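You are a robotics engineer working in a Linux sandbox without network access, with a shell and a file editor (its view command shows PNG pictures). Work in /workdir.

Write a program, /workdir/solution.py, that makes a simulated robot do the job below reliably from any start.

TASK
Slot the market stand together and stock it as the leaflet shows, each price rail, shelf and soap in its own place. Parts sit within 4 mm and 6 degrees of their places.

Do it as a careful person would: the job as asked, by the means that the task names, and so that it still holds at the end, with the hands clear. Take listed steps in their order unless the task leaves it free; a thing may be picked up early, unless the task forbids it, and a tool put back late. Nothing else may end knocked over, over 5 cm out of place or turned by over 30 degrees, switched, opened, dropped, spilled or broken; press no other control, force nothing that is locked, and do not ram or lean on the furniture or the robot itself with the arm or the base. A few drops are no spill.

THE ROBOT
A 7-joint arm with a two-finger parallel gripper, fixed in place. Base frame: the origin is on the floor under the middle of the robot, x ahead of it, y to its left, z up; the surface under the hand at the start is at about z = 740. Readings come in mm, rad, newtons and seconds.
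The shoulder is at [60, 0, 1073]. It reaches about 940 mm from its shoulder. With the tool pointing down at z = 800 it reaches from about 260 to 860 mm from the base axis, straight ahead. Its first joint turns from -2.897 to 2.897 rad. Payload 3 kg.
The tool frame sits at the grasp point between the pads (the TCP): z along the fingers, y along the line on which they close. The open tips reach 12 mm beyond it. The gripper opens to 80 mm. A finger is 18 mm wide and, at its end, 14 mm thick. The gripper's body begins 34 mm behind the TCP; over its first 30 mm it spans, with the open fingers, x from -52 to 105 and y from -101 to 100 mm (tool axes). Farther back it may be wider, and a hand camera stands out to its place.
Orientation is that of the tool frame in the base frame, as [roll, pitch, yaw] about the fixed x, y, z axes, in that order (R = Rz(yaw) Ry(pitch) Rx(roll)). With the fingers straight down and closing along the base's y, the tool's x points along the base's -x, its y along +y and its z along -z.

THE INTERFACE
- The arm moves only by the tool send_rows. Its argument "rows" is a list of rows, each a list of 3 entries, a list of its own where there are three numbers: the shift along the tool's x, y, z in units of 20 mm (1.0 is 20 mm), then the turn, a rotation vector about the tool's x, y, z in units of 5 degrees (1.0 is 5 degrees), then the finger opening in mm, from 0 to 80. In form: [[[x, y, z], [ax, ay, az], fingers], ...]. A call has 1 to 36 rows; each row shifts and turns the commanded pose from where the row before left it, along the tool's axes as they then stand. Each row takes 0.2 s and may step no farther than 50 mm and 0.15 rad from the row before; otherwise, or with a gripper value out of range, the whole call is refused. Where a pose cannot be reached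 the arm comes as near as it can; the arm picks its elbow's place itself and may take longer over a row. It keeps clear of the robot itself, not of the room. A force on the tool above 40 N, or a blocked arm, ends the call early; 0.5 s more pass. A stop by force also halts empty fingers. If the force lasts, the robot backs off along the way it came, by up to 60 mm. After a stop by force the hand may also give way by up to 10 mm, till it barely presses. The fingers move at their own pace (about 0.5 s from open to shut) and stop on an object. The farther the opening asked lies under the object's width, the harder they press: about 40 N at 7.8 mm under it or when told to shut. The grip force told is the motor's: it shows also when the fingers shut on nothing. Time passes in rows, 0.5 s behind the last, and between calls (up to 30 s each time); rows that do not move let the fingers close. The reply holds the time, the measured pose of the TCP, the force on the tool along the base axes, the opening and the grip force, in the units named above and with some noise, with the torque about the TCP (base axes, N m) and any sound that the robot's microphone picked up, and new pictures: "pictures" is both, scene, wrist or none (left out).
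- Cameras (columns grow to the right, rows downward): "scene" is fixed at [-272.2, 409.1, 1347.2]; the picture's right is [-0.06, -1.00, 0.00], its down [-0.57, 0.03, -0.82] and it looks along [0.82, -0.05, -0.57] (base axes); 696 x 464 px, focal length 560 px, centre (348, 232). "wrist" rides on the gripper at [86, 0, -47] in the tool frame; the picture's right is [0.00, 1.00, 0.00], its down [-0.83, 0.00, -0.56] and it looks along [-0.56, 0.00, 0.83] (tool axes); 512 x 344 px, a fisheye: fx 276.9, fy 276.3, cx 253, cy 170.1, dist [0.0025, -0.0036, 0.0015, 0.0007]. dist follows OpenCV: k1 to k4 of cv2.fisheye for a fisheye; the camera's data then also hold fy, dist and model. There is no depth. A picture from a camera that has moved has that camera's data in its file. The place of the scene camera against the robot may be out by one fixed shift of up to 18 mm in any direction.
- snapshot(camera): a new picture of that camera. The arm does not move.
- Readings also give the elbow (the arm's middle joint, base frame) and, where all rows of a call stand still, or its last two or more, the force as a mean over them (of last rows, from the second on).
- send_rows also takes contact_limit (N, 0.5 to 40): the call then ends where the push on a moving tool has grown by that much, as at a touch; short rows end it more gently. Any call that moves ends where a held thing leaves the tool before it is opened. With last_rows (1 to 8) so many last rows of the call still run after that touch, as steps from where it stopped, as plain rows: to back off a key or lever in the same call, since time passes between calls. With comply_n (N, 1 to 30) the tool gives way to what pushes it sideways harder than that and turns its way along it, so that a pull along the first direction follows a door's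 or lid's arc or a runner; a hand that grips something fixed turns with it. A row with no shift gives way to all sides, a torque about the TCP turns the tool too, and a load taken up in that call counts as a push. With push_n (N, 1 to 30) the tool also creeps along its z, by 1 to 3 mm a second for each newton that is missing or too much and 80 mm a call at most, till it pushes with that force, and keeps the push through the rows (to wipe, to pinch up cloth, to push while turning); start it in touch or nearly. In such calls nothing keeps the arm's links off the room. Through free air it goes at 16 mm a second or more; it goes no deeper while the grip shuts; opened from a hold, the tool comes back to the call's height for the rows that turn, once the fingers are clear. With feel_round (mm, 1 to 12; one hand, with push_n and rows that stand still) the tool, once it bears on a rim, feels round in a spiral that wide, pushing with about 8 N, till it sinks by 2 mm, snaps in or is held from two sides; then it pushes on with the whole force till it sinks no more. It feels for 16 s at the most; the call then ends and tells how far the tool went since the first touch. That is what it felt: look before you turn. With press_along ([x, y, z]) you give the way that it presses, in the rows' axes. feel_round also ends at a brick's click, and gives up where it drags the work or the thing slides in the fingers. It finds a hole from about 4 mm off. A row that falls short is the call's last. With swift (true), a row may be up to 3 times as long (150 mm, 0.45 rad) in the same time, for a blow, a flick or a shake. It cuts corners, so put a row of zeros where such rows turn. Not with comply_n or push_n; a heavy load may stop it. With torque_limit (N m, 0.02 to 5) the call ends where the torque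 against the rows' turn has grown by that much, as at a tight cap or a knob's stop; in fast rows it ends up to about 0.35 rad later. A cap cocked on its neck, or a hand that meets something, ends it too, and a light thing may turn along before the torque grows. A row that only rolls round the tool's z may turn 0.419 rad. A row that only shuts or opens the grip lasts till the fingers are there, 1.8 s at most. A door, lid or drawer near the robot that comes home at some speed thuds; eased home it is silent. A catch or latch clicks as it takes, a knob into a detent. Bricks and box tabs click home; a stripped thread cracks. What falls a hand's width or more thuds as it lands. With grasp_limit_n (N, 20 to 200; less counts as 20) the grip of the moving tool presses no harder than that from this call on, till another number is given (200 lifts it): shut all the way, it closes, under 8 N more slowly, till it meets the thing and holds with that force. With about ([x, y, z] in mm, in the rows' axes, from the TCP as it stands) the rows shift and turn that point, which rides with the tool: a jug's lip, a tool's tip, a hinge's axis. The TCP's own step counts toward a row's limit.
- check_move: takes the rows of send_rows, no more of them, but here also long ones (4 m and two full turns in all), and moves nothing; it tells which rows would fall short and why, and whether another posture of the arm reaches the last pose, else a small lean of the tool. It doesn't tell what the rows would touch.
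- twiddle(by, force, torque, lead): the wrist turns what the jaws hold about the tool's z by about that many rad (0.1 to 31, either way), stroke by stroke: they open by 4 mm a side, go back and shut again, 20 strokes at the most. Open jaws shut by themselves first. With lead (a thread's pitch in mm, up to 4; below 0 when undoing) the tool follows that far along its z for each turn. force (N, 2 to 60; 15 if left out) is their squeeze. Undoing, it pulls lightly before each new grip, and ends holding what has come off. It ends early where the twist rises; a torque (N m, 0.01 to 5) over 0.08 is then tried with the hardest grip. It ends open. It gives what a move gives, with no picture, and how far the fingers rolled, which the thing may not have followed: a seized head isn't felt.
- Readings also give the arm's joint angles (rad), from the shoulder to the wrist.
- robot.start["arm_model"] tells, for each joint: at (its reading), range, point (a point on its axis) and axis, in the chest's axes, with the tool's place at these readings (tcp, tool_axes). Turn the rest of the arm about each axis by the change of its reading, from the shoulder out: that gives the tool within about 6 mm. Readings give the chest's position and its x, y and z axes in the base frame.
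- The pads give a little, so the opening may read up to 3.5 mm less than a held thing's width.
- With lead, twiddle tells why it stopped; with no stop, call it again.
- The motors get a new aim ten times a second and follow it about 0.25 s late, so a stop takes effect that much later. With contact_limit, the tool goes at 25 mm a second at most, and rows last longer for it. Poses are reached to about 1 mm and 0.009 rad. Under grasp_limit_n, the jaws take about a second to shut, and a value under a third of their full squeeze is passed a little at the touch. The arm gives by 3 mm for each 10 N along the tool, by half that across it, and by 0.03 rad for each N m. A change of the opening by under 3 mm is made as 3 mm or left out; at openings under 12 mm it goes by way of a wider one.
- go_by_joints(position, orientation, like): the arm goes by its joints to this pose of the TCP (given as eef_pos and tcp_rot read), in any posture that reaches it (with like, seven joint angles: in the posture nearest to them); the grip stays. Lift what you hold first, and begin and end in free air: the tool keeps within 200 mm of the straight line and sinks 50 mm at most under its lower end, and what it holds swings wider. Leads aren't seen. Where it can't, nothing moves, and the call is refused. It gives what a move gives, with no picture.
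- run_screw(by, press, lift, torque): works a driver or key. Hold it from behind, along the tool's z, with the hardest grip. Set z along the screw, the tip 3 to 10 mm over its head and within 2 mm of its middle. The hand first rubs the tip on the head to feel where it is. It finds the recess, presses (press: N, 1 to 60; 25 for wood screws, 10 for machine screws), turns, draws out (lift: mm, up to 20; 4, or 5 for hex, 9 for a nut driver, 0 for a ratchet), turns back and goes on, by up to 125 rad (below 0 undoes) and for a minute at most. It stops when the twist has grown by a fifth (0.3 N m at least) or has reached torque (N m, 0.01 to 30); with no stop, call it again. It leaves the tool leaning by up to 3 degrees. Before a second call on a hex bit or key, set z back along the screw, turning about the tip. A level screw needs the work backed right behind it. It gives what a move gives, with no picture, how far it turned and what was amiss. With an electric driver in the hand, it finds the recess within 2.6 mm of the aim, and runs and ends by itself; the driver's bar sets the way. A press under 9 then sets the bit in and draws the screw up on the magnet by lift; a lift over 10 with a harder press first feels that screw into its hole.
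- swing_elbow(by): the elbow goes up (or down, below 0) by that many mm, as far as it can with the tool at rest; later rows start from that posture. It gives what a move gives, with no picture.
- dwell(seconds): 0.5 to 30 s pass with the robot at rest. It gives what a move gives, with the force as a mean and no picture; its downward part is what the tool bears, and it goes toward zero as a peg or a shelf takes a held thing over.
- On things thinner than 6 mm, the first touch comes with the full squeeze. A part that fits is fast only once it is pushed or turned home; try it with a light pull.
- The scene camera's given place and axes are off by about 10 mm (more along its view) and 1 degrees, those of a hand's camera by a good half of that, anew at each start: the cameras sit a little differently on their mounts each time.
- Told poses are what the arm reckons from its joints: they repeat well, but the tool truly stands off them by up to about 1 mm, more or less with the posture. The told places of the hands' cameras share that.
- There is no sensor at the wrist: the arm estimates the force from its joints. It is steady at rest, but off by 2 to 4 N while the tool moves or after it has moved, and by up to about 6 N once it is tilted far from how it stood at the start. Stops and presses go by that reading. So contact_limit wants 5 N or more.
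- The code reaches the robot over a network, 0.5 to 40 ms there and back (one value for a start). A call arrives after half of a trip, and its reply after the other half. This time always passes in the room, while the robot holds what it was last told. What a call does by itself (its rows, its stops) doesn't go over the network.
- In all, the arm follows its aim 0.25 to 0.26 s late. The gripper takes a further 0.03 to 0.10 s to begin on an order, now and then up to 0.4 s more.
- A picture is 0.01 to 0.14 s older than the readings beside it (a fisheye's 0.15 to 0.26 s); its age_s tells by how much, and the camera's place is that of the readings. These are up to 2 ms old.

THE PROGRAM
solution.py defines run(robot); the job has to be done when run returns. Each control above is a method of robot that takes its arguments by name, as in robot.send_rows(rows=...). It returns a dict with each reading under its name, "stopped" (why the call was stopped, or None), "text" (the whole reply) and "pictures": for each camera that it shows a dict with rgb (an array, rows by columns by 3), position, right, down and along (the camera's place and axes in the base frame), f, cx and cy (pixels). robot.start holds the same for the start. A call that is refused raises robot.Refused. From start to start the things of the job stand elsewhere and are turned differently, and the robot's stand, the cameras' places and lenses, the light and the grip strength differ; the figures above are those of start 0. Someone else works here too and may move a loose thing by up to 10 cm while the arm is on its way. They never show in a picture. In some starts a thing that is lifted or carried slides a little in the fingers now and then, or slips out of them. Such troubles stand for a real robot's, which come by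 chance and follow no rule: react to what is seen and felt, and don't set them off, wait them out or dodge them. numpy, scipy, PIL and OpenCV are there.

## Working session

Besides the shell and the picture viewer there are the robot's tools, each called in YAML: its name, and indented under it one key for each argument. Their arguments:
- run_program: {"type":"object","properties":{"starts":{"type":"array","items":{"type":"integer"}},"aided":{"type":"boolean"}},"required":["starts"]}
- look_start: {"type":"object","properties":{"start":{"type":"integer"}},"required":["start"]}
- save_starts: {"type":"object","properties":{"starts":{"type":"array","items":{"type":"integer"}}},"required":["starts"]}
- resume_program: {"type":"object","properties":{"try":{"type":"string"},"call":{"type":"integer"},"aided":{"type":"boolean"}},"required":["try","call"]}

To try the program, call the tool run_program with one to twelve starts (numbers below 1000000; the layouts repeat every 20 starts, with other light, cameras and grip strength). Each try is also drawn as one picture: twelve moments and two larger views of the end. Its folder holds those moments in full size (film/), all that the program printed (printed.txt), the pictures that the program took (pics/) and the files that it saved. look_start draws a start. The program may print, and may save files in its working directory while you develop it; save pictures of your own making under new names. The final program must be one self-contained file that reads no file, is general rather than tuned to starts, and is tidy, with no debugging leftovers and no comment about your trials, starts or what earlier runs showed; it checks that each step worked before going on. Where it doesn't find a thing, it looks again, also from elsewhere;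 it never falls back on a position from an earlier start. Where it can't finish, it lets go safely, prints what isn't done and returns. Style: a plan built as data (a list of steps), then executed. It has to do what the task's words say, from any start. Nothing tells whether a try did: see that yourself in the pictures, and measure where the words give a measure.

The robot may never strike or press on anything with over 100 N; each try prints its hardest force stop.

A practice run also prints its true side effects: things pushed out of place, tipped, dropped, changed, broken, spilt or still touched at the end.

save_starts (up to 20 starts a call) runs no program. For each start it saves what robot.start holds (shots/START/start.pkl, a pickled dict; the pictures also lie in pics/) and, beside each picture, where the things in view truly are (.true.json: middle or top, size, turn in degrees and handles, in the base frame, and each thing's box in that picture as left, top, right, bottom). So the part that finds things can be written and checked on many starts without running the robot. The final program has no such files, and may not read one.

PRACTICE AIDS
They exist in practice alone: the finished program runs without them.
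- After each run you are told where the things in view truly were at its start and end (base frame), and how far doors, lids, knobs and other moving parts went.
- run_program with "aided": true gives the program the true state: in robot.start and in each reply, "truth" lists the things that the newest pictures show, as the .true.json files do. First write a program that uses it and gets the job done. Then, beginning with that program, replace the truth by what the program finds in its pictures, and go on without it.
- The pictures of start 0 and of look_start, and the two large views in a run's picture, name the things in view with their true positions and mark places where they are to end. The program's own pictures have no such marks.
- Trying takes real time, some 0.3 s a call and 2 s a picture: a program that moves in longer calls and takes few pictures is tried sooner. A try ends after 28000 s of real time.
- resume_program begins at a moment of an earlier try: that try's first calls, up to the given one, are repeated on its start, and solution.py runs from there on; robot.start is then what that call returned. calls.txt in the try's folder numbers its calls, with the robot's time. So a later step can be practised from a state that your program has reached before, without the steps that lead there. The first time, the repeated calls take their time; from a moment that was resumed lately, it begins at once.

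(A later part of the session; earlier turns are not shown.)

```bash
cd /workdir && wc -l src/*.py && ls dev | head -150
```

```text
   120 src/a_geometry.py
   356 src/b_shapes.py
   285 src/c_camera.py
   256 src/d_search.py
   175 src/e_arm.py
   276 src/f_bench.py
   216 src/g_grips.py
   284 src/h_hand.py
   302 src/i_job.py
  2270 total
_sol.py
build.py
cal0.npy
cols.pkl
core.py
crop.py
drops.py
dry.py
e1.py
e10.py
e11.py
e12.py
e13.py
e14.py
e15.py
e16.py
e17.py
e18.py
e19.py
e2.py
e20.py
e21.py
e22.py
e23.py
e24.py
e25.py
e26.py
e27.py
e28.py
e29.py
e3.py
e30.py
e31.py
e32.py
e33.py
e34.py
e4.py
e5.py
e6.py
e7.py
e8.py
e9.py
ed.py
explib.py
final_022.py
hook.py
inject.py
mkresume.py
mont.py
mount0.npy
mounts.pkl
resume.py
show.py
src_012
src_015
src_017
src_021
src_022
src_024
src_025
src_026
state.py
t1.py
t10.py
t11.py
t12.py
t13.py
t14.py
t15.py
t16.py
t17.py
t18.py
t19.py
t2.py
t20.py
t21.py
t22.py
t23.py
t24.py
t25.py
t26.py
t27.py
t28.py
t29.py
t3.py
t30.py
t31.py
t32.py
t33.py
t34.py
t35.py
t36.py
t37.py
t38.py
t39.py
t4.py
t40.py
t41.py
t42.py
t43.py
t44.py
t45.py
t46.py
t47.py
t48.py
t49.py
t5.py
t50.py
t51.py
t52.py
t53.py
t54.py
t55.py
t56.py
t57.py
t6.py
t60.py
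t61.py
t62.py
t63.py
t64.py
t65.py
t66.py
t67.py
t68.py
t69.py
t7.py
t70.py
t71.py
t72.py
t73.py
t74.py
t75.py
t76.py
t77.py
t78.py
t8.py
t9.py
tq.sh
tr.sh
vis.py
x1.py
x2.py
x3.py
```

```bash
cd /workdir && cat src/h_hand.py
```

```text
# ---------------------------------------------------------------- measuring, taking and putting

NUDGES = (0, 0, 4, -4)
SEATED = spread_of(1, 1, 1, 0.7, 0.7, 0.7)


def in_place(thing, T):
    """Whether the pose T is, with some margin, as good as the thing's own."""
    off = untwist(inv(thing.T) @ T) * [1, 1, 1, 1, 1, not thing.shape.round]
    return np.linalg.norm(off[:3]) < 3.2 and np.linalg.norm(off[3:]) < np.radians(4.5)


class Handler(Bench):
    """Takes parts and puts them down, by eye and by feel."""

    def stand(self):
        return [thing for thing in self.besides() if thing.seat is not None]

    def loose(self, families=LOOSE):
        return [thing for thing in self.besides() if thing.family in families and thing.seat is None]

    def fit_stand(self, views, parts, sigma, span=np.zeros(6), T=None):
        shape = joined([(part.shape, part.seat) for part in parts])
        T = self.base.T if T is None else T
        others = [Thing(t.kind, t.shape, t.T if t.seat is None else T @ t.seat) for t in self.besides(*parts)]
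        if self.held:
            others += [Thing("held", self.held.shape, view.tool @ self.hold) for view in views]
        return fit_widely(views, shape, T, sigma, span, others)

    def move_stand(self, T):
        for part in self.stand():
            part.T = T @ part.seat

    def measure_stand(self, views):
        """Note where the stand is now; False if it has been moved."""
        known = self.base.T
        fit = self.fit_stand(views, self.stand(), RESTING * [0.6, 0.6, 1, 1, 1, 0.3])
        if fit.share < 0.75 or not fit.good:
            fit = self.find_stand()
        self.move_stand(upright(fit.T, self.table))
        return gap(known, fit.T) < 8 and turn_between(known, fit.T) < 3

    def find_stand(self):
        """Look for the stand from farther off."""
        shape = joined([(part.shape, part.seat) for part in self.stand()])
        known, near, views = self.base.T, self.base.T[:2, 3], []
        for turns in ((-30, 30), (0, 70)):
            views += [self.look_at(self.base.middle, turn, 65, 400) for turn in turns]
            found = search(views, shape, pose(z=self.table), near - 135, near + 135, self.on_table, 3)
            best = best_of(self.fit_stand(views, self.stand(), RESTING, ASTRAY, turned_like(T, known))
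                           for T in (known, *(T for _, T in found)))
            if best.good and best.share > 0.68:
                return best
        raise Trouble("the stand can't be made out")

    def measure(self, thing, views, span=ASTRAY):
        """Note where a thing at rest is now; False if the views don't show it there."""
        fit = fit_widely(views, thing.shape, thing.T, RESTING if thing.level else LEANING, span, self.besides(thing))
        if fit.good and fit.share > 0.63:
            thing.T = fit.T
            return True
        return False

    def measure_hold(self, view):
        """Note how the held part sits between the fingers, where it may have slid or swung."""
        sigma = spread_of(1.5, 1.0, 1.5, 1.0 if self.held.family == "shelf" else 0.2, 1.5, 0.2)
        views, down = [view.from_tool(), self.scene().from_tool()], unit(-view.tool[2, :3] * [1, 0, 1])
        others = [Thing("hand", hand_shape(round(view.opening)), np.eye(4))]
        others += [Thing(part.kind, part.shape, inv(view.tool) @ part.T) for part in self.stand()]

        def fit_from(start):
            fit = fit_widely(views, self.held.shape, start, sigma, spread_of(12, 2, 12, 0, 10, 0), others, np.eye(4))
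            far = gap(fit.T, self.hold) > 4 or turn_between(fit.T, self.hold) > 5       # that needs more proof
            if (fit.T @ self.grasp.T)[:3, 3] @ down < -5:                               # nothing slides upward
                return Fit(self.hold, 0.0, 0, -np.inf)
            return replace(fit, count=fit.count - 20 * far, merit=fit.merit - 8 * far)

        fit = fit_from(self.hold)
        if fit.share < 0.75 or fit.count < 45:
            starts = [shifted(self.hold, slide * down) for slide in (8, 16, 24)]
            starts += [pose(pitch=swing) @ self.hold for swing in range(-90, 91, 18) if swing and not fit.good]
            fit = best_of([fit, *map(fit_from, starts)])
        if fit.good:
            self.hold = fit.T

    def fit_freely(self, thing, views, near, far, starts=()):
        """The best fit of a thing that may lie anyhow, most likely within `far` of a point; else a guess or None."""
        shape, others = thing.shape, self.besides(thing)
        sigma, solid = spread_of(5, 5, 5, *[300 / shape.radius] * 3), [t for t in others if t.family != "rack"]
        faded = [unexplained(view, others, self.floor_in(view)) for view in views]

        def borne_out(T):
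            blot = pose(*apply(T, shape.middle)[:2], shape.lowest(T))
            looks = [(shape, T), (SHAPES["blot"], blot)] if thing.kind == "tin" else [(shape, T)]
            return any(support(faded, look, at[None]) > 0.3 for look, at in looks)

        def possible(fit):
            return (fit.count and clearance(shape, fit.T, solid) > -3.5 and overlap(shape, fit.T, solid) < 0.2
                    and shape.lowest(fit.T) > self.table - 6 and self.room(shape, fit.T, thing) < 15
                    and borne_out(fit.T))

        starts = [*starts, *self.guesses(thing, faded, near - far, near + far)]
        fits = [fit_edges(views, shape, T, sigma, others) for start in starts for T in flips(shape, start)]
        fits = [fit_widely(views, shape, right_end_up(views, shape, fit.T), sigma, 2 * sigma, others)
                for fit in sorted(filter(possible, fits), key=lambda fit: -fit.merit)[:3]]
        fits = [fit for fit in fits if fit.good and possible(fit)]
        return best_of(fits) if fits else Fit(starts[0], 0.0, 0, -np.inf) if starts else None

    def guesses(self, thing, faded, *box):
        """Poses that a lost thing may have: lying anyhow, or level within a box."""
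        shape, rests = thing.shape, [(thing.shape, self.rest(thing.kind))]
        found = search_freely(faded, shape, self.table, self.on_table)
        if thing.family == "shelf":
            rests = [(side, side.laid(pose(roll=roll), self.table + z))
                     for side, roll in ((shape, 0), (shape.under, 180)) for z in (0, 14, 26, 42, 64, 100)]
        if thing.kind == "tin":
            blots = search(faded, SHAPES["blot"], pose(z=self.table), *box, lambda at: self.on_table(at, 5), 3)
            turns = [np.eye(4), *(pose(yaw=yaw, roll=90) for yaw in range(0, 180, 20))]
            found += [T @ shape.laid(turn, 0) for score, T in blots if score > 0.4 for turn in turns]
        return found + [T for side, rest in rests for _, T in search(faded, side, rest, *box, self.on_table, 3)]

    def find_again(self, thing):
        """Look for a thing that may lie anyhow, round where it was last known and then all over the table."""
        bearing, last = bearing_of(self.base.middle), np.r_[thing.middle[:2], self.table + 20]
        nearby = (self.look_at(last, turn, 65, 400) for turn in (-50, 0, 50))
        all_over = (self.look_down(radius, bearing + turn) for turn in (35, 5, -25) for radius in (400, 720))
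        for looks, near, far in ((nearby, last, 200), (all_over, self.base.middle, 600)):
            fit = self.fit_freely(thing, list(looks), near[:2], far)
            if fit:
                thing.T = fit.T
                views = [self.look_at(thing.middle, turn, 58, 170 + thing.shape.radius) for turn in (65, 0, -65)]
                fit = self.fit_freely(thing, views, thing.T[:2, 3], 60, [thing.T])
                if fit.share > 0.65 and fit.count > 70:
                    return self.note_pose(thing, views, fit)
        thing.T, thing.level = pose(*last[:2]), False     # on the floor, for all that is known
        raise Trouble(f"the {thing.kind} is nowhere to be seen")

    def note_pose(self, thing, views, fit):
        """Note a thing's pose: squarely at rest if the views bear that out, else as fitted; and its neighbours'."""
        heights = {0.0, 20.0, REST_HEIGHT.get(thing.family, 0.0) * right_way_up(fit.T)}
        square = best_of(fit_edges(views, thing.shape, squared(thing.shape, fit.T, self.table + height), RESTING,
                                   self.besides(thing)) for height in heights)
        thing.level = bool(square.merit > fit.merit - 0.15 * abs(fit.merit) - 5)
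        thing.T, self.close_views = square.T if thing.level else fit.T, {thing: views}
        for other in self.loose(ENTRY):
            if other is not thing and clearance(other.shape, other.T, [thing]) < 20:
                self.measure(other, views)

    def take(self, thing, move):
        """Look at a thing from just before it, grip it and lift it."""
        grip, thing.T, self.aim = move.grip, move.start, move.start @ move.grip.T
        self.straighten_arm()
        views, self.close_views = self.close_views.get(thing, []), {}
        if not views and not thing.level:
            views = [self.look_at(thing.middle, turn, 55, 250) for turn in (-40, 40)]
        for span, places in ((ASTRAY, ((85, 0), (32, 50), (32, 25))), (0 * ASTRAY, ((32, 0), (20, 25)))):
            hovers = [nearest_reached(raised(backed(thing.T @ grip.T, back), up)) for back, up in places]
            self.travel(max(hovers, key=lambda tool: min(self.hand_room(tool), 6)))
            if span.any():
                self.arm.grip(grip.opening)
            views.append(self.picture())
            if not self.measure(thing, views, span):
                self.find_again(thing)
                raise Trouble(f"the {thing.kind} isn't where it was")
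        seen = thing.T @ grip.T
        goal = raised(seen, max(0.0, self.table + 0.5 - hand_shape(round(grip.opening)).lowest(seen)))
        if self.arm_room(goal, grip.opening, thing, floor=-3.0) < grip.least - 2:
            raise Trouble(f"the {thing.kind} has been moved")
        self.arm.line(backed(goal, 22))
        if not self.arm.feel(goal, 3.0) and gap(self.arm.tool, goal) > 2.5:
            raise Trouble(f"the fingers met something on their way to the {thing.kind}")
        self.arm.settle(goal)
        if not -5 < self.arm.grip(0, 25 if thing.family in GOODS else 200) - grip.width < 4:
            self.arm.grip(grip.opening)
            self.arm.back_off(20)
            raise Trouble(f"the fingers missed the {thing.kind}")
        if thing.level and self.in_slot(thing.shape, thing.T):
            self.slots.append(upright(thing.T, self.table + RACK_FLOOR) @ pose(yaw=90 * (thing.kind == "panel")))
        slide = (inv(seen) @ self.arm.tool)[:3, 3] * [1, 0, 1]
        self.held, self.hold, self.grasp = thing, inv(grip.T @ pose(*slide)), grip
        self.arm.least_opening = grip.width / 2
        if not self.arm.rise(30, 6.0):
            raise Trouble(f"the {thing.kind} didn't come up")

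    def in_slot(self, shape, T):
        return abs(shape.lowest(T) - self.table - RACK_FLOOR) < 2

    def lower(self, goal, entry):
        """Feel the held part down to the pose `goal`, from `entry` above it; True once it is there."""
        tool = goal @ inv(self.hold)
        if gap(self.arm.tool, tool) > entry + 20:
            self.travel(raised(tool, entry + 8))
        if self.arm.settle(raised(tool, entry + 2)):
            self.arm.feel(raised(tool, -4), 1.5)
            if self.arm.tool[2, 3] - tool[2, 3] > 1.8:
                self.arm.feel_round()
            if self.arm.tool[2, 3] - tool[2, 3] < max(2.8, min(entry / 3, 6.0)):
                return True
        self.arm.rise(max(8.0, tool[2, 3] + entry + 8 - self.arm.tool[2, 3]), 6.0)
        return False

    def hover(self, goal, height):
        """Bring the held part that high over the pose `goal`, and measure its hold there."""
        self.aim = goal @ inv(self.hold)
        if reach_margin(self.aim) < -12 or self.arm_room(self.aim, self.grasp.width, floor=-3.0) < -2:
            raise Trouble(f"the {self.held.kind} has shifted in the fingers")
        tool = nearest_reached(raised(self.aim, height))
        if gap(self.arm.tool, tool) > 60 or turn_between(self.arm.tool, tool) > 30:
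            self.travel(tool)
        elif not self.arm.feel(tool, 5.0, 12.0):
            self.arm.rise(10)
        view = self.picture()
        self.measure_hold(view)
        return view

    def let_go(self):
        self.arm.rise(0.7)
        thing, self.held = self.held, None
        thing.T = self.arm.tool @ self.hold
        self.arm.grip(self.grasp.opening)
        self.arm.back_off(20)
        self.arm.rise(25)

    def insert(self, step, seat):
        """Bring the held part over its seat, measure both, and feel it home."""
        entry = ENTRY[self.held.family]
        guides = [part for part in self.stand() if part.kind in step.guides]
        for height, nudge in [(50, None), *((8, nudge) for nudge in NUDGES)]:
            view = self.hover(self.base.T @ seat, entry + height)
            if not self.measure_stand([view]):
                raise Trouble("the stand has been moved")
            if nudge is not None:
                fit = self.fit_stand([view], guides, spread_of(1, 1, 0.3, 0.1, 0.1, 0.3))
                if self.lower((fit.T if fit.good else self.base.T) @ pose(nudge) @ seat, entry):
                    return self.let_go()
        raise Trouble(f"the {step.kind} doesn't go in")

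    def set_down(self, spot):
        """Stand the held part on something level, or in a slot."""
        thing, slotted = self.held, self.in_slot(self.held.shape, spot)
        entry, across = 18.0 if slotted else 4.0, np.eye(3)[np.argmin(thing.shape.high - thing.shape.low)]
        self.hover(spot, entry + 45)
        for nudge in NUDGES:
            self.hover(spot, entry + 8)
            if self.lower(spot @ pose(*nudge * across), entry):
                self.let_go()
                thing.T = squared(thing.shape, thing.T, thing.shape.lowest(spot))
                thing.level = bool(right_way_up(spot) or not slotted)
                return
        raise Trouble(f"the {thing.kind} can't be set down there")

    def sits(self, thing, views):
        """Whether a part shows in its seat, in these views or further ones; if not, note where it shows."""
        for turn in (None, -45, 50):
            if turn is not None:
                views = [*views[-2:], self.look_at(thing.middle, turn, 50, 230)]
            fit = fit_edges(views, thing.shape, thing.T, SEATED, self.besides(thing), (3, 2, 2, 2))
            if fit.good and fit.share > 0.7 and in_place(thing, fit.T):
                return True
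        fit = fit_widely(views, thing.shape, thing.T, 4 * SEATED, 8 * SEATED, self.besides(thing))
        if fit.good and in_place(thing, fit.T):
            return True
        thing.T, thing.seat, thing.level = fit.T, None, False
        if not fit.good or fit.share < 0.7:
            with suppress(Trouble):
                self.find_again(thing)
        return False

    def drag(self, thing, tip, opening, distance):
        """Hook the fingers in at `tip`, a pose on the thing, and draw it that far toward the robot."""
        pull = -distance * tip[:3, 1]
        grip = Grip(np.eye(4), 0, opening, least=-1.0)
        cost, goal = min(((hand_cost(self, T, grip, 0), T) for T in hook_poses(tip)), key=lambda way: way[0])
        if cost == np.inf:
            raise Trouble(f"the {thing.kind} is out of reach")
        self.arm.grip(opening)
        self.travel(raised(goal, 25))
        self.arm.settle(raised(goal, 18))
        if not self.arm.feel(goal, 1.0, 6.0):
            self.arm.rise(1.2)
        self.arm.feel(shifted(self.arm.tool, pull), 3.0, 25.0)
        self.arm.line(shifted(self.arm.tool, 3 * tip[:3, 1] + 35 * UP), 8.0)
```

```bash
cd /workdir && cat src/g_grips.py
```

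```text
# ---------------------------------------------------------------- the plan and the grips

# How far above its seat a part is clear of it.
ENTRY = {"panel": 15.0, "rail": 34.0, "sign": 36.0, "shelf": 8.0, "candle": 4.0, "soap": 4.0, "tin": 4.0}
GOODS = ("candle", "soap", "tin")
LOOSE = (*GOODS, "sign")              # what can stand on the bare table
MOST_LEAN = 69.5                      # of the hand, in degrees from straight down
SHALLOW = 6.0                         # the cost of a shallow grip
IN_POCKET = POCKET_FLOOR + FINGER_TIP + 1.2


@dataclass(eq=False)
class Step:
    kind: str
    place: str
    seat: np.ndarray                  # in the base's frame
    guides: tuple                     # the parts that form the seat
    thing: Thing = None               # the part that has been put there

    def part_on(self, base):
        """Its part as it will sit on a base at that pose."""
        return Thing(self.kind, SHAPES[self.kind], base @ self.seat, self.seat)


def make_plan(wares, soaps):
    """The leaflet's steps, for the wares from the lowest tier up and the soaps from left to right."""
    tiers = {ware: (name, pose(0, y, GROOVE_FLOOR + z))
             for ware, name, y, z in zip(wares, ("lowest", "middle", "top"), RISERS, TREADS)}
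    plan = [Step("panel", f"{side} groove", pose(x, 0, GROOVE_FLOOR), ("base",))
            for side, x in (("left", -GROOVE_X), ("right", GROOVE_X))]
    plan += [Step(f"{ware} rail", f"{name} slots", tier @ pose(0, SLOT_AT, -RAIL_HEIGHT), ("panel",))
             for ware, (name, tier) in tiers.items()]
    plan += [Step(f"{ware} shelf", f"{name} tabs", tier @ pose(0, TAB_AT), ("panel", f"{ware} rail"))
             for ware, (name, tier) in tiers.items()]
    plan += [Step("sign", "posts", pose(0, POST_SLOT_Y, GROOVE_FLOOR + POST_SLOT_FLOOR - SIGN_NOTCH), ("panel",))]
    goods = {"candle": ["candle"] * 2, "soap": [f"{colour} soap" for colour in soaps], "tin": ["tin"] * 3}
    for ware, kinds in goods.items():
        name, tier = tiers[ware]
        plan += [Step(kind, f"pocket {i + 1} of the {name} shelf", tier @ pose(x, TAB_AT, POCKET_FLOOR),
                      (f"{ware} shelf",)) for i, (kind, x) in enumerate(zip(kinds, POCKETS[ware]))]
    return plan


@dataclass(eq=False)
class Grip:
    T: np.ndarray                     # the tool's pose in the part's frame
    width: float
    opening: float                    # before the grip and after it
    cost: float = 0.0
    least: float = 2.5                # the room that the hand needs


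@cache
def usual_grips(kind):
    """Grips from above on a part that is the right way up; the deeper ones hold it better if it slides."""
    family, (width, _, height) = kind.split()[-1], SHAPES[kind].high - SHAPES[kind].low
    if family == "panel":
        grips = [Grip(hand_pose((0, y + TAB_AT, z - 3), 90, lean), 6, 26, (131 - z) / 20 + lean / 20)
                 for y, z in zip(RISERS, TREADS) for lean in (20, 28, 35, 42)]
    elif family == "rail":
        grips = [Grip(hand_pose((x, 0, z), heading), 6, opening, cost)
                 for x, heading in ((-37, 0), (37, 180)) for z, opening, cost in ((24, 14, 0), (29, 18, SHALLOW))]
    elif family == "sign":
        grips = [Grip(hand_pose((side * x, 0, z - depth), 90 + 90 * side, lean), 6, 18, lean / 10 + cost)
                 for side in (-1, 1) for x, z, lean in ((37, 71, 0), (44, 72, 20), (50, 72, 35))
                 for depth, cost in ((14, 0), (0, SHALLOW))]
    elif kind == "candle shelf":
        grips = [Grip(hand_pose((x, 0, FINGER_TIP + 2), heading), 50, 62) for x, heading in ((-37, 0), (37, 180))]
    elif family == "shelf":
        y, wall, opening = (-20.9, 8.3, 20) if kind == "tin shelf" else (-18.0, 14.1, 22)
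        return [Grip(hand_pose((0, y, IN_POCKET), heading), wall, opening) for heading in (0, 180)]
    else:
        heights = [(20.5, 0)] if family == "tin" else [(height - 16, 0), (height - 6, SHALLOW)]
        grips = [Grip(hand_pose((0, 0, z), 90, lean), width, width + 8, abs(lean - 15) / 10 + cost)
                 for lean in (0, 8, 15, 22) for z, cost in heights]
        if family == "soap":
            grips += [Grip(hand_pose((0, 0, z), 0, lean), 20, 30, 2 + cost) for lean in (0, 15) for z, cost in heights]
    part = [Thing(kind, SHAPES[kind], np.eye(4))]
    return [grip for grip in grips if clearance(hand_shape(max(26, round(grip.width) + 20)), grip.T, part) > 6]


# Where else a part can be pinched: the point, the axis along which the fingers close, the width and the opening.
PINCHES = {
    "panel": [((0, 78, 158), 1, 24, 44), *(((0, y, z), 0, 6, 26) for y, z in ((-13, 85), (39, 125), (78, 165)))],
    "rail": [*(((x, 0, 17), 2, 34, 48) for x in (0, 50)), *(((x, 0, 27), 1, 6, 20) for x in (0, 50, 100))],
    "sign": [((87, 0, 37), 2, 73, 80), *(((x, 0, z), 1, 6, 20) for x, z in ((0, 72), (60, 68), (100, 58)))],
    "shelf": [*(((x, 0, 4.5), 1, 50, 64) for x in (0, 45, 85, 102)), *(((x, 14, 4.5), 2, 8, 30) for x in (30, 85))],
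    "soap": [((0, 0, z), axis, width, width + 10) for z in (18, 32) for axis, width in ((0, 40), (1, 20))],
    "candle": [((0, 0, z), 1, 40, 50) for z in (18, 32)],
    "tin": [*(((0, 0, z), 1, 36, 46) for z in (12, 20)), ((0, 10, 11), 2, 22, 32)],
}


@cache
def all_grips(kind):
    """Also the pinches, from each side on which the part may lie and at any lean."""
    shape, grips = SHAPES[kind], list(usual_grips(kind))
    part = [Thing(kind, shape, np.eye(4))]
    for (point, axis, width, opening), side in itertools.product(PINCHES[kind.split()[-1]], QUARTER_TURNS):
        for lean in (-52.5, -45, -30, -15, 0, 15, 22.5, 30, 45) if side[axis, 1] else ():
            tips = apply(hand_pose((0, 0, 0), 0, lean), [(-9, 0, FINGER_TIP), (9, 0, FINGER_TIP)])
            frame = shifted(side, point)
            T = frame @ hand_pose((0, 0, max(0.0, shape.lowest(inv(frame)) + 0.8 - tips[:, 2].min())), 0, lean)
            if shape.round or all(clearance(hand_shape(wide), T, part) > least
                                  for wide, least in ((opening, -1), (100, 2.5))):
                lever = np.linalg.norm(point - shape.middle)
                grips.append(Grip(T, width, opening, 8 + abs(lean) / 15 + lever / 20, -0.5))
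    if kind == "candle shelf":
        grips += [Grip(hand_pose((x, -22.7, IN_POCKET), heading), 4.5, 14, 12) for x, heading in ((-42, 0), (42, 180))]
    return grips


@cache
def turns_of(kind):
    """The turns about its own upright that leave a part looking the same."""
    step = 15 if SHAPES[kind].round else 360 if kind == "panel" else 180
    return [pose(yaw=turn) for turn in range(0, 360, step)]


def hand_cost(bench, tool, grip, spare, *but):
    """How awkward it is to have a grip with the tool at that pose; infinite if it can't be had."""
    if lean_of(tool) > MOST_LEAN:
        return np.inf
    reach = min(reach_margin(near) for near in (tool, raised(tool, 35), backed(tool, 32)))
    failures = sum(gap(tool, bad) < 12 and turn_between(tool, bad) < 10 for bad in bench.shunned)
    if reach < 0 or failures > 2:
        return np.inf
    cost = 15 / (reach + 4) + 20 * max(0.0, tool[2, 2] + 0.7) + 6 * failures
    for near in (tool, raised(tool, 6), backed(tool, 20), raised(backed(tool, 20), 25), raised(tool, 40)):
        room = bench.arm_room(near, grip.opening, *but, floor=-3.0)
        if room < grip.least + spare:
            return np.inf
        cost += 8 / (max(room, 0) + 1)
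    cost += 8 * (clearance(LINE_OF_SIGHT, tool, bench.besides(*but)) < 0)
    return cost if bench.arm_room(tool, grip.width, *but, floor=-3.0) > -1 else np.inf


def tipped(shape, T, grip, angle):
    """The pose T tipped onto one of its lower edges, so that the hand leans less."""
    ahead, points = unit((T @ grip.T)[:3, 2] * [1, 1, 0]), apply(T, shape.skin)
    turn = twist(np.r_[0, 0, 0, np.radians(angle) * np.cross(UP, ahead)])
    turned = turned_about(points[(points @ (ahead - UP)).argmax()], turn) @ T
    return raised(turned, shape.lowest(T) - shape.lowest(turned))


class Place:
    """A pose that a thing has or may be given, and what each grip costs there.

    With `tip`, the thing may also be let go that many degrees short of the pose, to settle into it.
    """

    def __init__(self, bench, thing, T, *ignored, spare=0.0, tip=0.0):
        self.T, self.shape, self.tip = T, thing.shape, tip
        self.poses = [T @ turn for turn in turns_of(thing.kind)]
        self.cost = lambda grip, T: hand_cost(bench, T @ grip.T, grip, spare, thing, *ignored)
        self.way = cache(self.best_way)

    def best_way(self, grip):
        """The least cost, and the one of the thing's like poses that has it."""
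        ways = [(self.cost(grip, T), T) for T in self.poses]
        for T in self.poses if self.tip else ():
            if 0 < lean_of(T @ grip.T) - self.tip < MOST_LEAN:
                T = tipped(self.shape, T, grip, self.tip)
                ways.append((self.cost(grip, T) + self.tip / 4, T))
        return min(ways, key=lambda way: way[0])

    def allows(self, grips):
        return any(self.cost(grip, T) < np.inf for grip in grips for T in self.poses)


@dataclass
class Move:
    cost: float
    grip: Grip
    start: np.ndarray                 # the part's poses: when gripped, when let go and when it has settled
    end: np.ndarray
    rest: np.ndarray


def link(start, end, grips):
    """The best move from one place to another; None if there is none."""
    moves = [Move(grip.cost + start.way(grip)[0] + end.way(grip)[0], grip, start.way(grip)[1], end.way(grip)[1], end.T)
             for grip in grips if start.way(grip)[0] < np.inf]
    return min((move for move in moves if move.cost < np.inf), key=lambda move: move.cost, default=None)


def route(start, spots, grips, leads_on):
    """The first of the fewest moves, from spot to spot, that end on one which leads on; None if there are none."""
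    reached = [(start, None)]
    for _ in range(3):
        sources, reached, left = reached, [], []
        for spot in spots:
            first = next((first or move for source, first in sources
                          for move in [link(source, spot, grips)] if move), None)
            if first is None:
                left.append(spot)
            elif leads_on(spot.T):
                return first
            elif sum(np.allclose(other.T[2], spot.T[2], atol=0.1) for other, _ in reached) < 6:
                reached.append((spot, first))
        spots = left
    return None


def reachable(kind, T, margin):
    return any(min(reach_margin(T @ grip.T), reach_margin(raised(T @ grip.T, 35))) > margin
               for grip in usual_grips(kind))


def hook_poses(tip):
    """Tool poses that lean toward the robot, with the fingers' lowest edge at the origin of `tip`."""
    poses = [hand_pose((0, 0, 0), heading, lean) for heading, lean in ((-90, -20), (-90, -30), (-90, -40), (90, 15))]
    return [tip @ shifted(T, -min(apply(T, [(-9, 0, FINGER_TIP), (9, 0, FINGER_TIP)]), key=lambda p: p[2]))
            for T in poses]
```

```bash
cd /workdir && cat src/i_job.py
```

```text
# ---------------------------------------------------------------- doing the job


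# The ways in which a part can rest on the bare table, besides the right way up.
LYING = {"panel": (pose(pitch=90), pose(pitch=-90)), "shelf": (pose(roll=180),),
         "soap": (pose(roll=90), pose(pitch=90))}
SEAT_SPARE = -1.3                     # at a seat, whose surroundings are well known, the hand needs less room


def tip_for(thing, T):
    """How many degrees short of the pose T a fallen part may be let go, to settle or topple by itself."""
    if right_way_up(thing.T):
        return 0.0
    return 70.0 * right_way_up(T) if thing.family == "shelf" else 15.0 * (thing.family in GOODS)


class Builder(Handler):
    """Carries out the plan, and makes way where a part can't go to its seat as things stand."""

    def __init__(self, robot):
        super().__init__(robot)
        self.plan = []

    def to_do(self):
        return [step for step in self.plan if step.thing is None]

    def in_its_turn(self, thing):
        """The bench as it will be when a thing's step has come, and the place of the thing's seat then."""
        earlier = list(itertools.takewhile(lambda step: step.kind != thing.kind, self.to_do()))
        bench, gone = copy.copy(self), {step.kind for step in earlier}
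        bench.things = [other for other in self.things if other.seat is not None or other.kind not in gone]
        bench.things += [step.part_on(self.base.T) for step in earlier]
        seat = self.base.T @ self.to_do()[len(earlier)].seat
        return bench, Place(bench, thing, seat, *bench.loose(ENTRY), spare=SEAT_SPARE)

    def needed_space(self, thing):
        """The stand's parts that are still to come, and the hand where it will take and put them."""
        space = []
        for step in self.to_do():
            part = step.part_on(self.base.T)
            if part.family not in LOOSE:
                alike = [t for t in (part, *self.loose(ENTRY)) if t.kind == step.kind and t is not thing]
                space += [part, *(Thing("hand", hand_shape(30), other.T @ turn @ grip.T) for other in alike
                                  for grip in usual_grips(step.kind) for turn in turns_of(step.kind))]
        return space

    def table_spots(self, thing, rest, others):
        """Poses on the bare table for a thing that lies like `rest`, the near and roomy ones first."""
        shape, turn = thing.shape, 360 if thing.shape.round and right_way_up(rest) else 20
        points = np.vstack([apply(other.T, other.shape.skin) for other in others])
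        foot = apply(rest, lattice(shape.low, shape.high, 25))
        taken = cKDTree(points[points[:, 2] < foot[:, 2].max() + 10, :2])
        spots = np.array([(*point, yaw) for point in lattice(SHOULDER[:2] - 900, SHOULDER[:2] + 900, 15)
                          if self.on_table(point, 25) for yaw in range(0, 360, turn)])
        feet = apply_each(turned_to(np.eye(4), spots), np.unique(foot * [1, 1, 0], axis=0))[..., :2]
        room = taken.query(feet, distance_upper_bound=50)[0].min(1).clip(max=50) * self.on_table(feet, 15).all(1)
        awkward = (abs(np.linalg.norm(spots[:, :2] - SHOULDER[:2], axis=1) - 560) - 130).clip(min=0)
        cost = 0.5 * np.linalg.norm(spots[:, :2] - thing.middle[:2], axis=1) - 8 * room + 3 * awkward
        cost += 200 * ~self.on_table(spots[:, :2], 70)
        spots, chosen = spots[room > 14][np.argsort(cost[room > 14])], []
        while len(spots) and len(chosen) < 60:
            chosen.append(turned_to(rest, spots[:1])[0])
            near = np.linalg.norm(spots[:, :2] - spots[0, :2], axis=1) < 50
            spots = spots[~near | (abs(wrap(spots[:, 2] - spots[0, 2])) > 30)]
        return chosen

    def free_spots(self, thing, avoid=()):
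        """Poses in which a thing can be left: on a rack, in a slot or on the table."""
        shape, others, spots = thing.shape, [*self.besides(thing), *avoid], []
        if thing.family == "sign":
            spots += [self.panel_rack.T @ pose(0, y, 20, 90) for y in (0, -30, 30, -55, 55)]
        if thing.family == "shelf":
            racks = [rack for rack in self.things if rack.kind == "rack" and rack is not self.panel_rack]
            inner_first = sorted(racks, key=lambda rack: -sum(gap(rack.T, other.T) < 40 for other in racks))
            spots += [rack.T @ shape.laid(pose(roll=roll), rack.shape.high[2] + 1)
                      for roll in (0, 180) for rack in inner_first]
        if thing.family == "panel":
            spots += [slot @ pose(yaw=turn) for slot in self.slots for turn in (90, -90)]
        if thing.family in ("rail", "sign"):
            spots += [slot @ pose(x) @ shape.laid(pose(pitch=turn), 0)
                      for slot in self.slots for x in (0, -50, 50) for turn in (90, -90)]
        spots = [T for T in spots if clearance(shape, T, [other for other in others if other.family != "rack"]) > 14]
        for turn in (*[np.eye(4)] * (thing.family != "panel"), *LYING.get(thing.family, [pose(roll=90)])):
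            spots += self.table_spots(thing, shape.laid(turn, self.table), others)
        return spots

    def shift(self, thing, grips, keep_clear=()):
        """Move a thing toward a spot from which it can go to its seat in its turn; False if there is no way."""
        start, (later, seat) = Place(self, thing, thing.T), self.in_its_turn(thing)
        if not start.allows(grips):
            return False
        for avoid in ([*keep_clear, *self.needed_space(thing)], keep_clear):
            spots = [Place(self, thing, T, spare=1.5, tip=tip_for(thing, T)) for T in self.free_spots(thing, avoid)]
            move = route(start, spots, grips,
                         lambda T: link(Place(later, thing, T, spare=2.0), seat, usual_grips(thing.kind)))
            if move:
                self.take(thing, move)
                self.set_down(move.end)
                if move.end[2, :3] @ move.rest[2, :3] < 0.8:
                    thing.T = move.rest
                    self.find_again(thing)
                return True
        return False

    def set_aside(self, thing, keep_clear=()):
        return any(self.shift(thing, grips(thing.kind), keep_clear) for grips in (usual_grips, all_grips))

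    def look_at_far_goods(self):
        """Measure more closely the goods that the survey saw only from afar."""
        for thing in self.loose(GOODS):
            if not reachable(thing.kind, toward_robot(thing.T, 1), 20):
                with suppress(Trouble):
                    self.find_again(thing)

    def fetch_stranded(self):
        """Fetch one of the goods that the stand would cut off; False if none needs it or can be had yet."""
        for thing in self.loose(GOODS):
            later = self.in_its_turn(thing)[0]
            if not Place(later, thing, thing.T, *later.loose(GOODS), spare=2.0).allows(usual_grips(thing.kind)):
                if self.set_aside(thing):
                    return True
        return False

    def clear_way(self, thing, goal, grips):
        """Set aside a thing that keeps the hand from another or from its seat; False if none can be."""
        for families in (LOOSE, ENTRY):
            loose = [other for other in self.loose(families) if other is not thing]
            start, end = Place(self, thing, thing.T, *loose), Place(self, thing, goal, *loose, spare=SEAT_SPARE)
            move = link(start, end, grips) or link(start, start, grips)
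            if move:
                tools = [backed(T @ move.grip.T, by) for T in (move.start, move.end) for by in (0, 20)]
                arm = [Thing("hand", hand_shape(round(move.grip.opening)), tool) for tool in tools]
                arm += [Thing("arm", shape, T) for tool in tools for shape, T in arm_links(tool)]
                room = {other: clearance(other.shape, other.T, arm) for other in loose}
                return any(self.set_aside(other, arm) for other in sorted(room, key=room.get) if room[other] < 6)
        return False

    def draw_shelf_nearer(self, shelf):
        """Slide a shelf along its bars until the hand can reach down on it."""
        if not self.measure(shelf, [self.look_at(shelf.middle)]):
            self.find_again(shelf)
        T, others = toward_robot(shelf.T), [thing for thing in self.besides(shelf) if thing.family != "rack"]
        distance = 5
        while (not reachable(shelf.kind, T @ pose(y=-distance), 14)
               and clearance(shelf.shape, T @ pose(y=-distance - 5), others) > 5 and distance < 110):
            distance += 5
        pocket = min(POCKETS[shelf.kind.split()[0]], key=abs)
        self.drag(shelf, T @ pose(pocket, -3, POCKET_FLOOR + 1.1), 0, distance + 6)
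        shelf.T = T @ pose(y=-distance)

    def place_base(self):
        """Choose the stand's front, and draw the base nearer if a seat is out of reach."""
        def pull_needed(T):
            along = toward_robot(T)[:3, 1]
            return next((d for d in range(0, 70, 5) if all(
                reachable(step.kind, shifted(T, -d * along) @ step.seat, 10) for step in self.plan)), 70)

        def cost(T):
            aside = abs(wrap(yaw_of(T) + 90 - bearing_of(T[:3, 3])))
            parts = [step.part_on(T) for step in self.plan]
            blocked = sum(not Place(self, part, part.T, *self.loose(), spare=SEAT_SPARE).allows(usual_grips(part.kind))
                          for part in parts)
            return aside / 5 + pull_needed(T) + 5 * blocked + 500 * (aside > 115)

        self.move_stand(min((self.base.T @ pose(yaw=turn) for turn in (0, 180)), key=cost))
        distance = pull_needed(self.base.T)
        if distance:
            T = toward_robot(self.base.T)
            after = Thing("base", self.base.shape, shifted(self.base.T, -distance * T[:3, 1]))
            for thing in self.loose():
                if clearance(thing.shape, thing.T, [after]) < 8:
                    self.set_aside(thing, [after])
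            self.measure_stand([self.look_at(self.base.middle)])
            T = toward_robot(self.base.T)
            depth = apply(inv(T) @ self.base.T, self.base.shape.skin)[:, 1].max()
            self.drag(self.base, T @ pose(0, depth + 13, 9), 80, distance + 7)
            self.move_stand(shifted(self.base.T, -distance * T[:3, 1]))
            self.measure_stand([self.look_at(self.base.middle)])

    def put_in(self, step, thing, move):
        seat = inv(self.base.T) @ move.end
        self.take(thing, move)
        self.insert(step, seat)
        step.thing, thing.seat, thing.T = thing, seat, self.base.T @ seat
        self.check([step], [self.look_at(thing.middle, 25, 55, 260)])

    def attempt(self, step):
        """Put a step's part in its seat, or do the next thing that this needs."""
        if step.kind in self.missing:
            self.find_kit([])
        if len(self.stand()) == 1:
            self.place_base()
        if step.kind.split()[-1] not in GOODS and self.fetch_stranded():
            return
        part = step.part_on(self.base.T)
        in_seat = [thing for thing in self.loose(ENTRY) if clearance(part.shape, part.T, [thing]) < 1]
        if any(self.set_aside(thing, [part]) for thing in in_seat if thing.kind != step.kind):
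            return
        things = [thing for thing in in_seat or self.loose(ENTRY) if thing.kind == step.kind]
        seats = {thing: Place(self, thing, part.T, spare=SEAT_SPARE) for thing in things}
        for grips in (usual_grips(step.kind), all_grips(step.kind)):
            moves = {thing: link(Place(self, thing, thing.T), seats[thing], grips) for thing in things}
            for thing in sorted(filter(moves.get, things), key=lambda thing: moves[thing].cost):
                return self.put_in(step, thing, moves[thing])
            for thing in things:
                flat = thing.family == "shelf" and thing.level and right_way_up(thing.T)
                if flat and not reachable(thing.kind, toward_robot(thing.T), 4):
                    return self.draw_shelf_nearer(thing)
                seat_free = seats[thing].allows(usual_grips(step.kind))
                if seat_free and self.shift(thing, grips) or self.clear_way(thing, part.T, grips):
                    return
        for thing in things:
            self.find_again(thing)
        raise Trouble(f"the {step.kind} can't be reached" if things else f"no {step.kind} is to be seen")

    def check(self, steps, views):
        """Take back the steps whose parts the views don't show in their seats."""
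        self.measure_stand(views)
        for step in steps:
            if not self.sits(step.thing, views):
                print(f"The {step.kind} doesn't sit right.")
                step.thing = None

    def check_all(self):
        """Look the finished stand over; its rails are now covered, and held down, by the shelves."""
        views = [self.look_at(self.base.middle + 90 * UP, turn, 55, 330) for turn in (-25, 25)]
        self.check([step for step in self.plan if step.thing.family != "rail"], views)

    def put_back(self):
        """Leave the held part where it came from, or else wherever its hold allows."""
        thing, grip = self.held, Grip(inv(self.hold), self.grasp.width, self.grasp.opening, least=0.5)
        for T in [thing.T] * thing.level + self.free_spots(thing):
            cost, spot = Place(self, thing, T).way(grip)
            if cost < np.inf:
                return self.set_down(spot)
        self.lay_down()
        self.find_again(thing)

    def lay_down(self):
        """Lower the held part until it meets something, and let go."""
        height = self.held.shape.lowest(self.arm.tool @ self.hold) - self.table
        self.arm.feel(raised(self.arm.tool, -height - 5), 4.0, 6.0)
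        self.let_go()

    def recover(self):
        """Get the hand free after trouble, and see where its part has gone."""
        thing = self.held
        if thing and self.arm.empty:
            self.held, thing.T = None, self.arm.tool @ self.hold
            self.arm.grip(self.grasp.opening)
            self.arm.rise(40)
            return self.find_again(thing)
        if self.aim is not None:
            self.shunned.append(self.aim)
        self.arm.rise(20, 6.0)
        if thing:
            self.put_back()

    def carry_out(self):
        """Do the first step that isn't done, until all are and a last look confirms it."""
        troubled, tries = False, {step: 0 for step in self.plan}
        while troubled or self.to_do():
            step = next(iter(self.to_do()), self.plan[-1])
            tries[step] += 1
            if tries[step] > 20:
                raise Trouble(f"the {step.kind} can't be put in place")
            try:
                if troubled:
                    self.recover()
                else:
                    self.attempt(step)
                troubled, self.aim = False, None
                if not self.to_do():
                    self.check_all()
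            except Trouble as trouble:
                print(f"{step.kind}: {trouble}")
                troubled = True

    def withdraw(self):
        """Set down what is still held, and take the hand clear."""
        if self.held and not self.arm.empty:
            self.lay_down()
        self.held, self.arm.least_opening = None, -np.inf
        self.arm.rise(60)
        self.travel(from_polar(450, to_polar(self.arm.tool)[1], TABLE + 380, 0, 0, 0))


def run(robot):
    builder = Builder(robot)
    try:
        builder.plan = make_plan(*builder.read_leaflet(builder.survey()))
        builder.look_at_far_goods()
        builder.carry_out()
    except Exception as trouble:
        print(f"Giving up: {trouble}")
    with suppress(Trouble):
        builder.withdraw()
    undone = [f"{step.kind} ({step.place})" for step in builder.to_do()]
    if builder.plan and not undone:
        print("The stand is built and stocked.")
    else:
        print("Not done:", ", ".join(undone) or "the whole stand")
```

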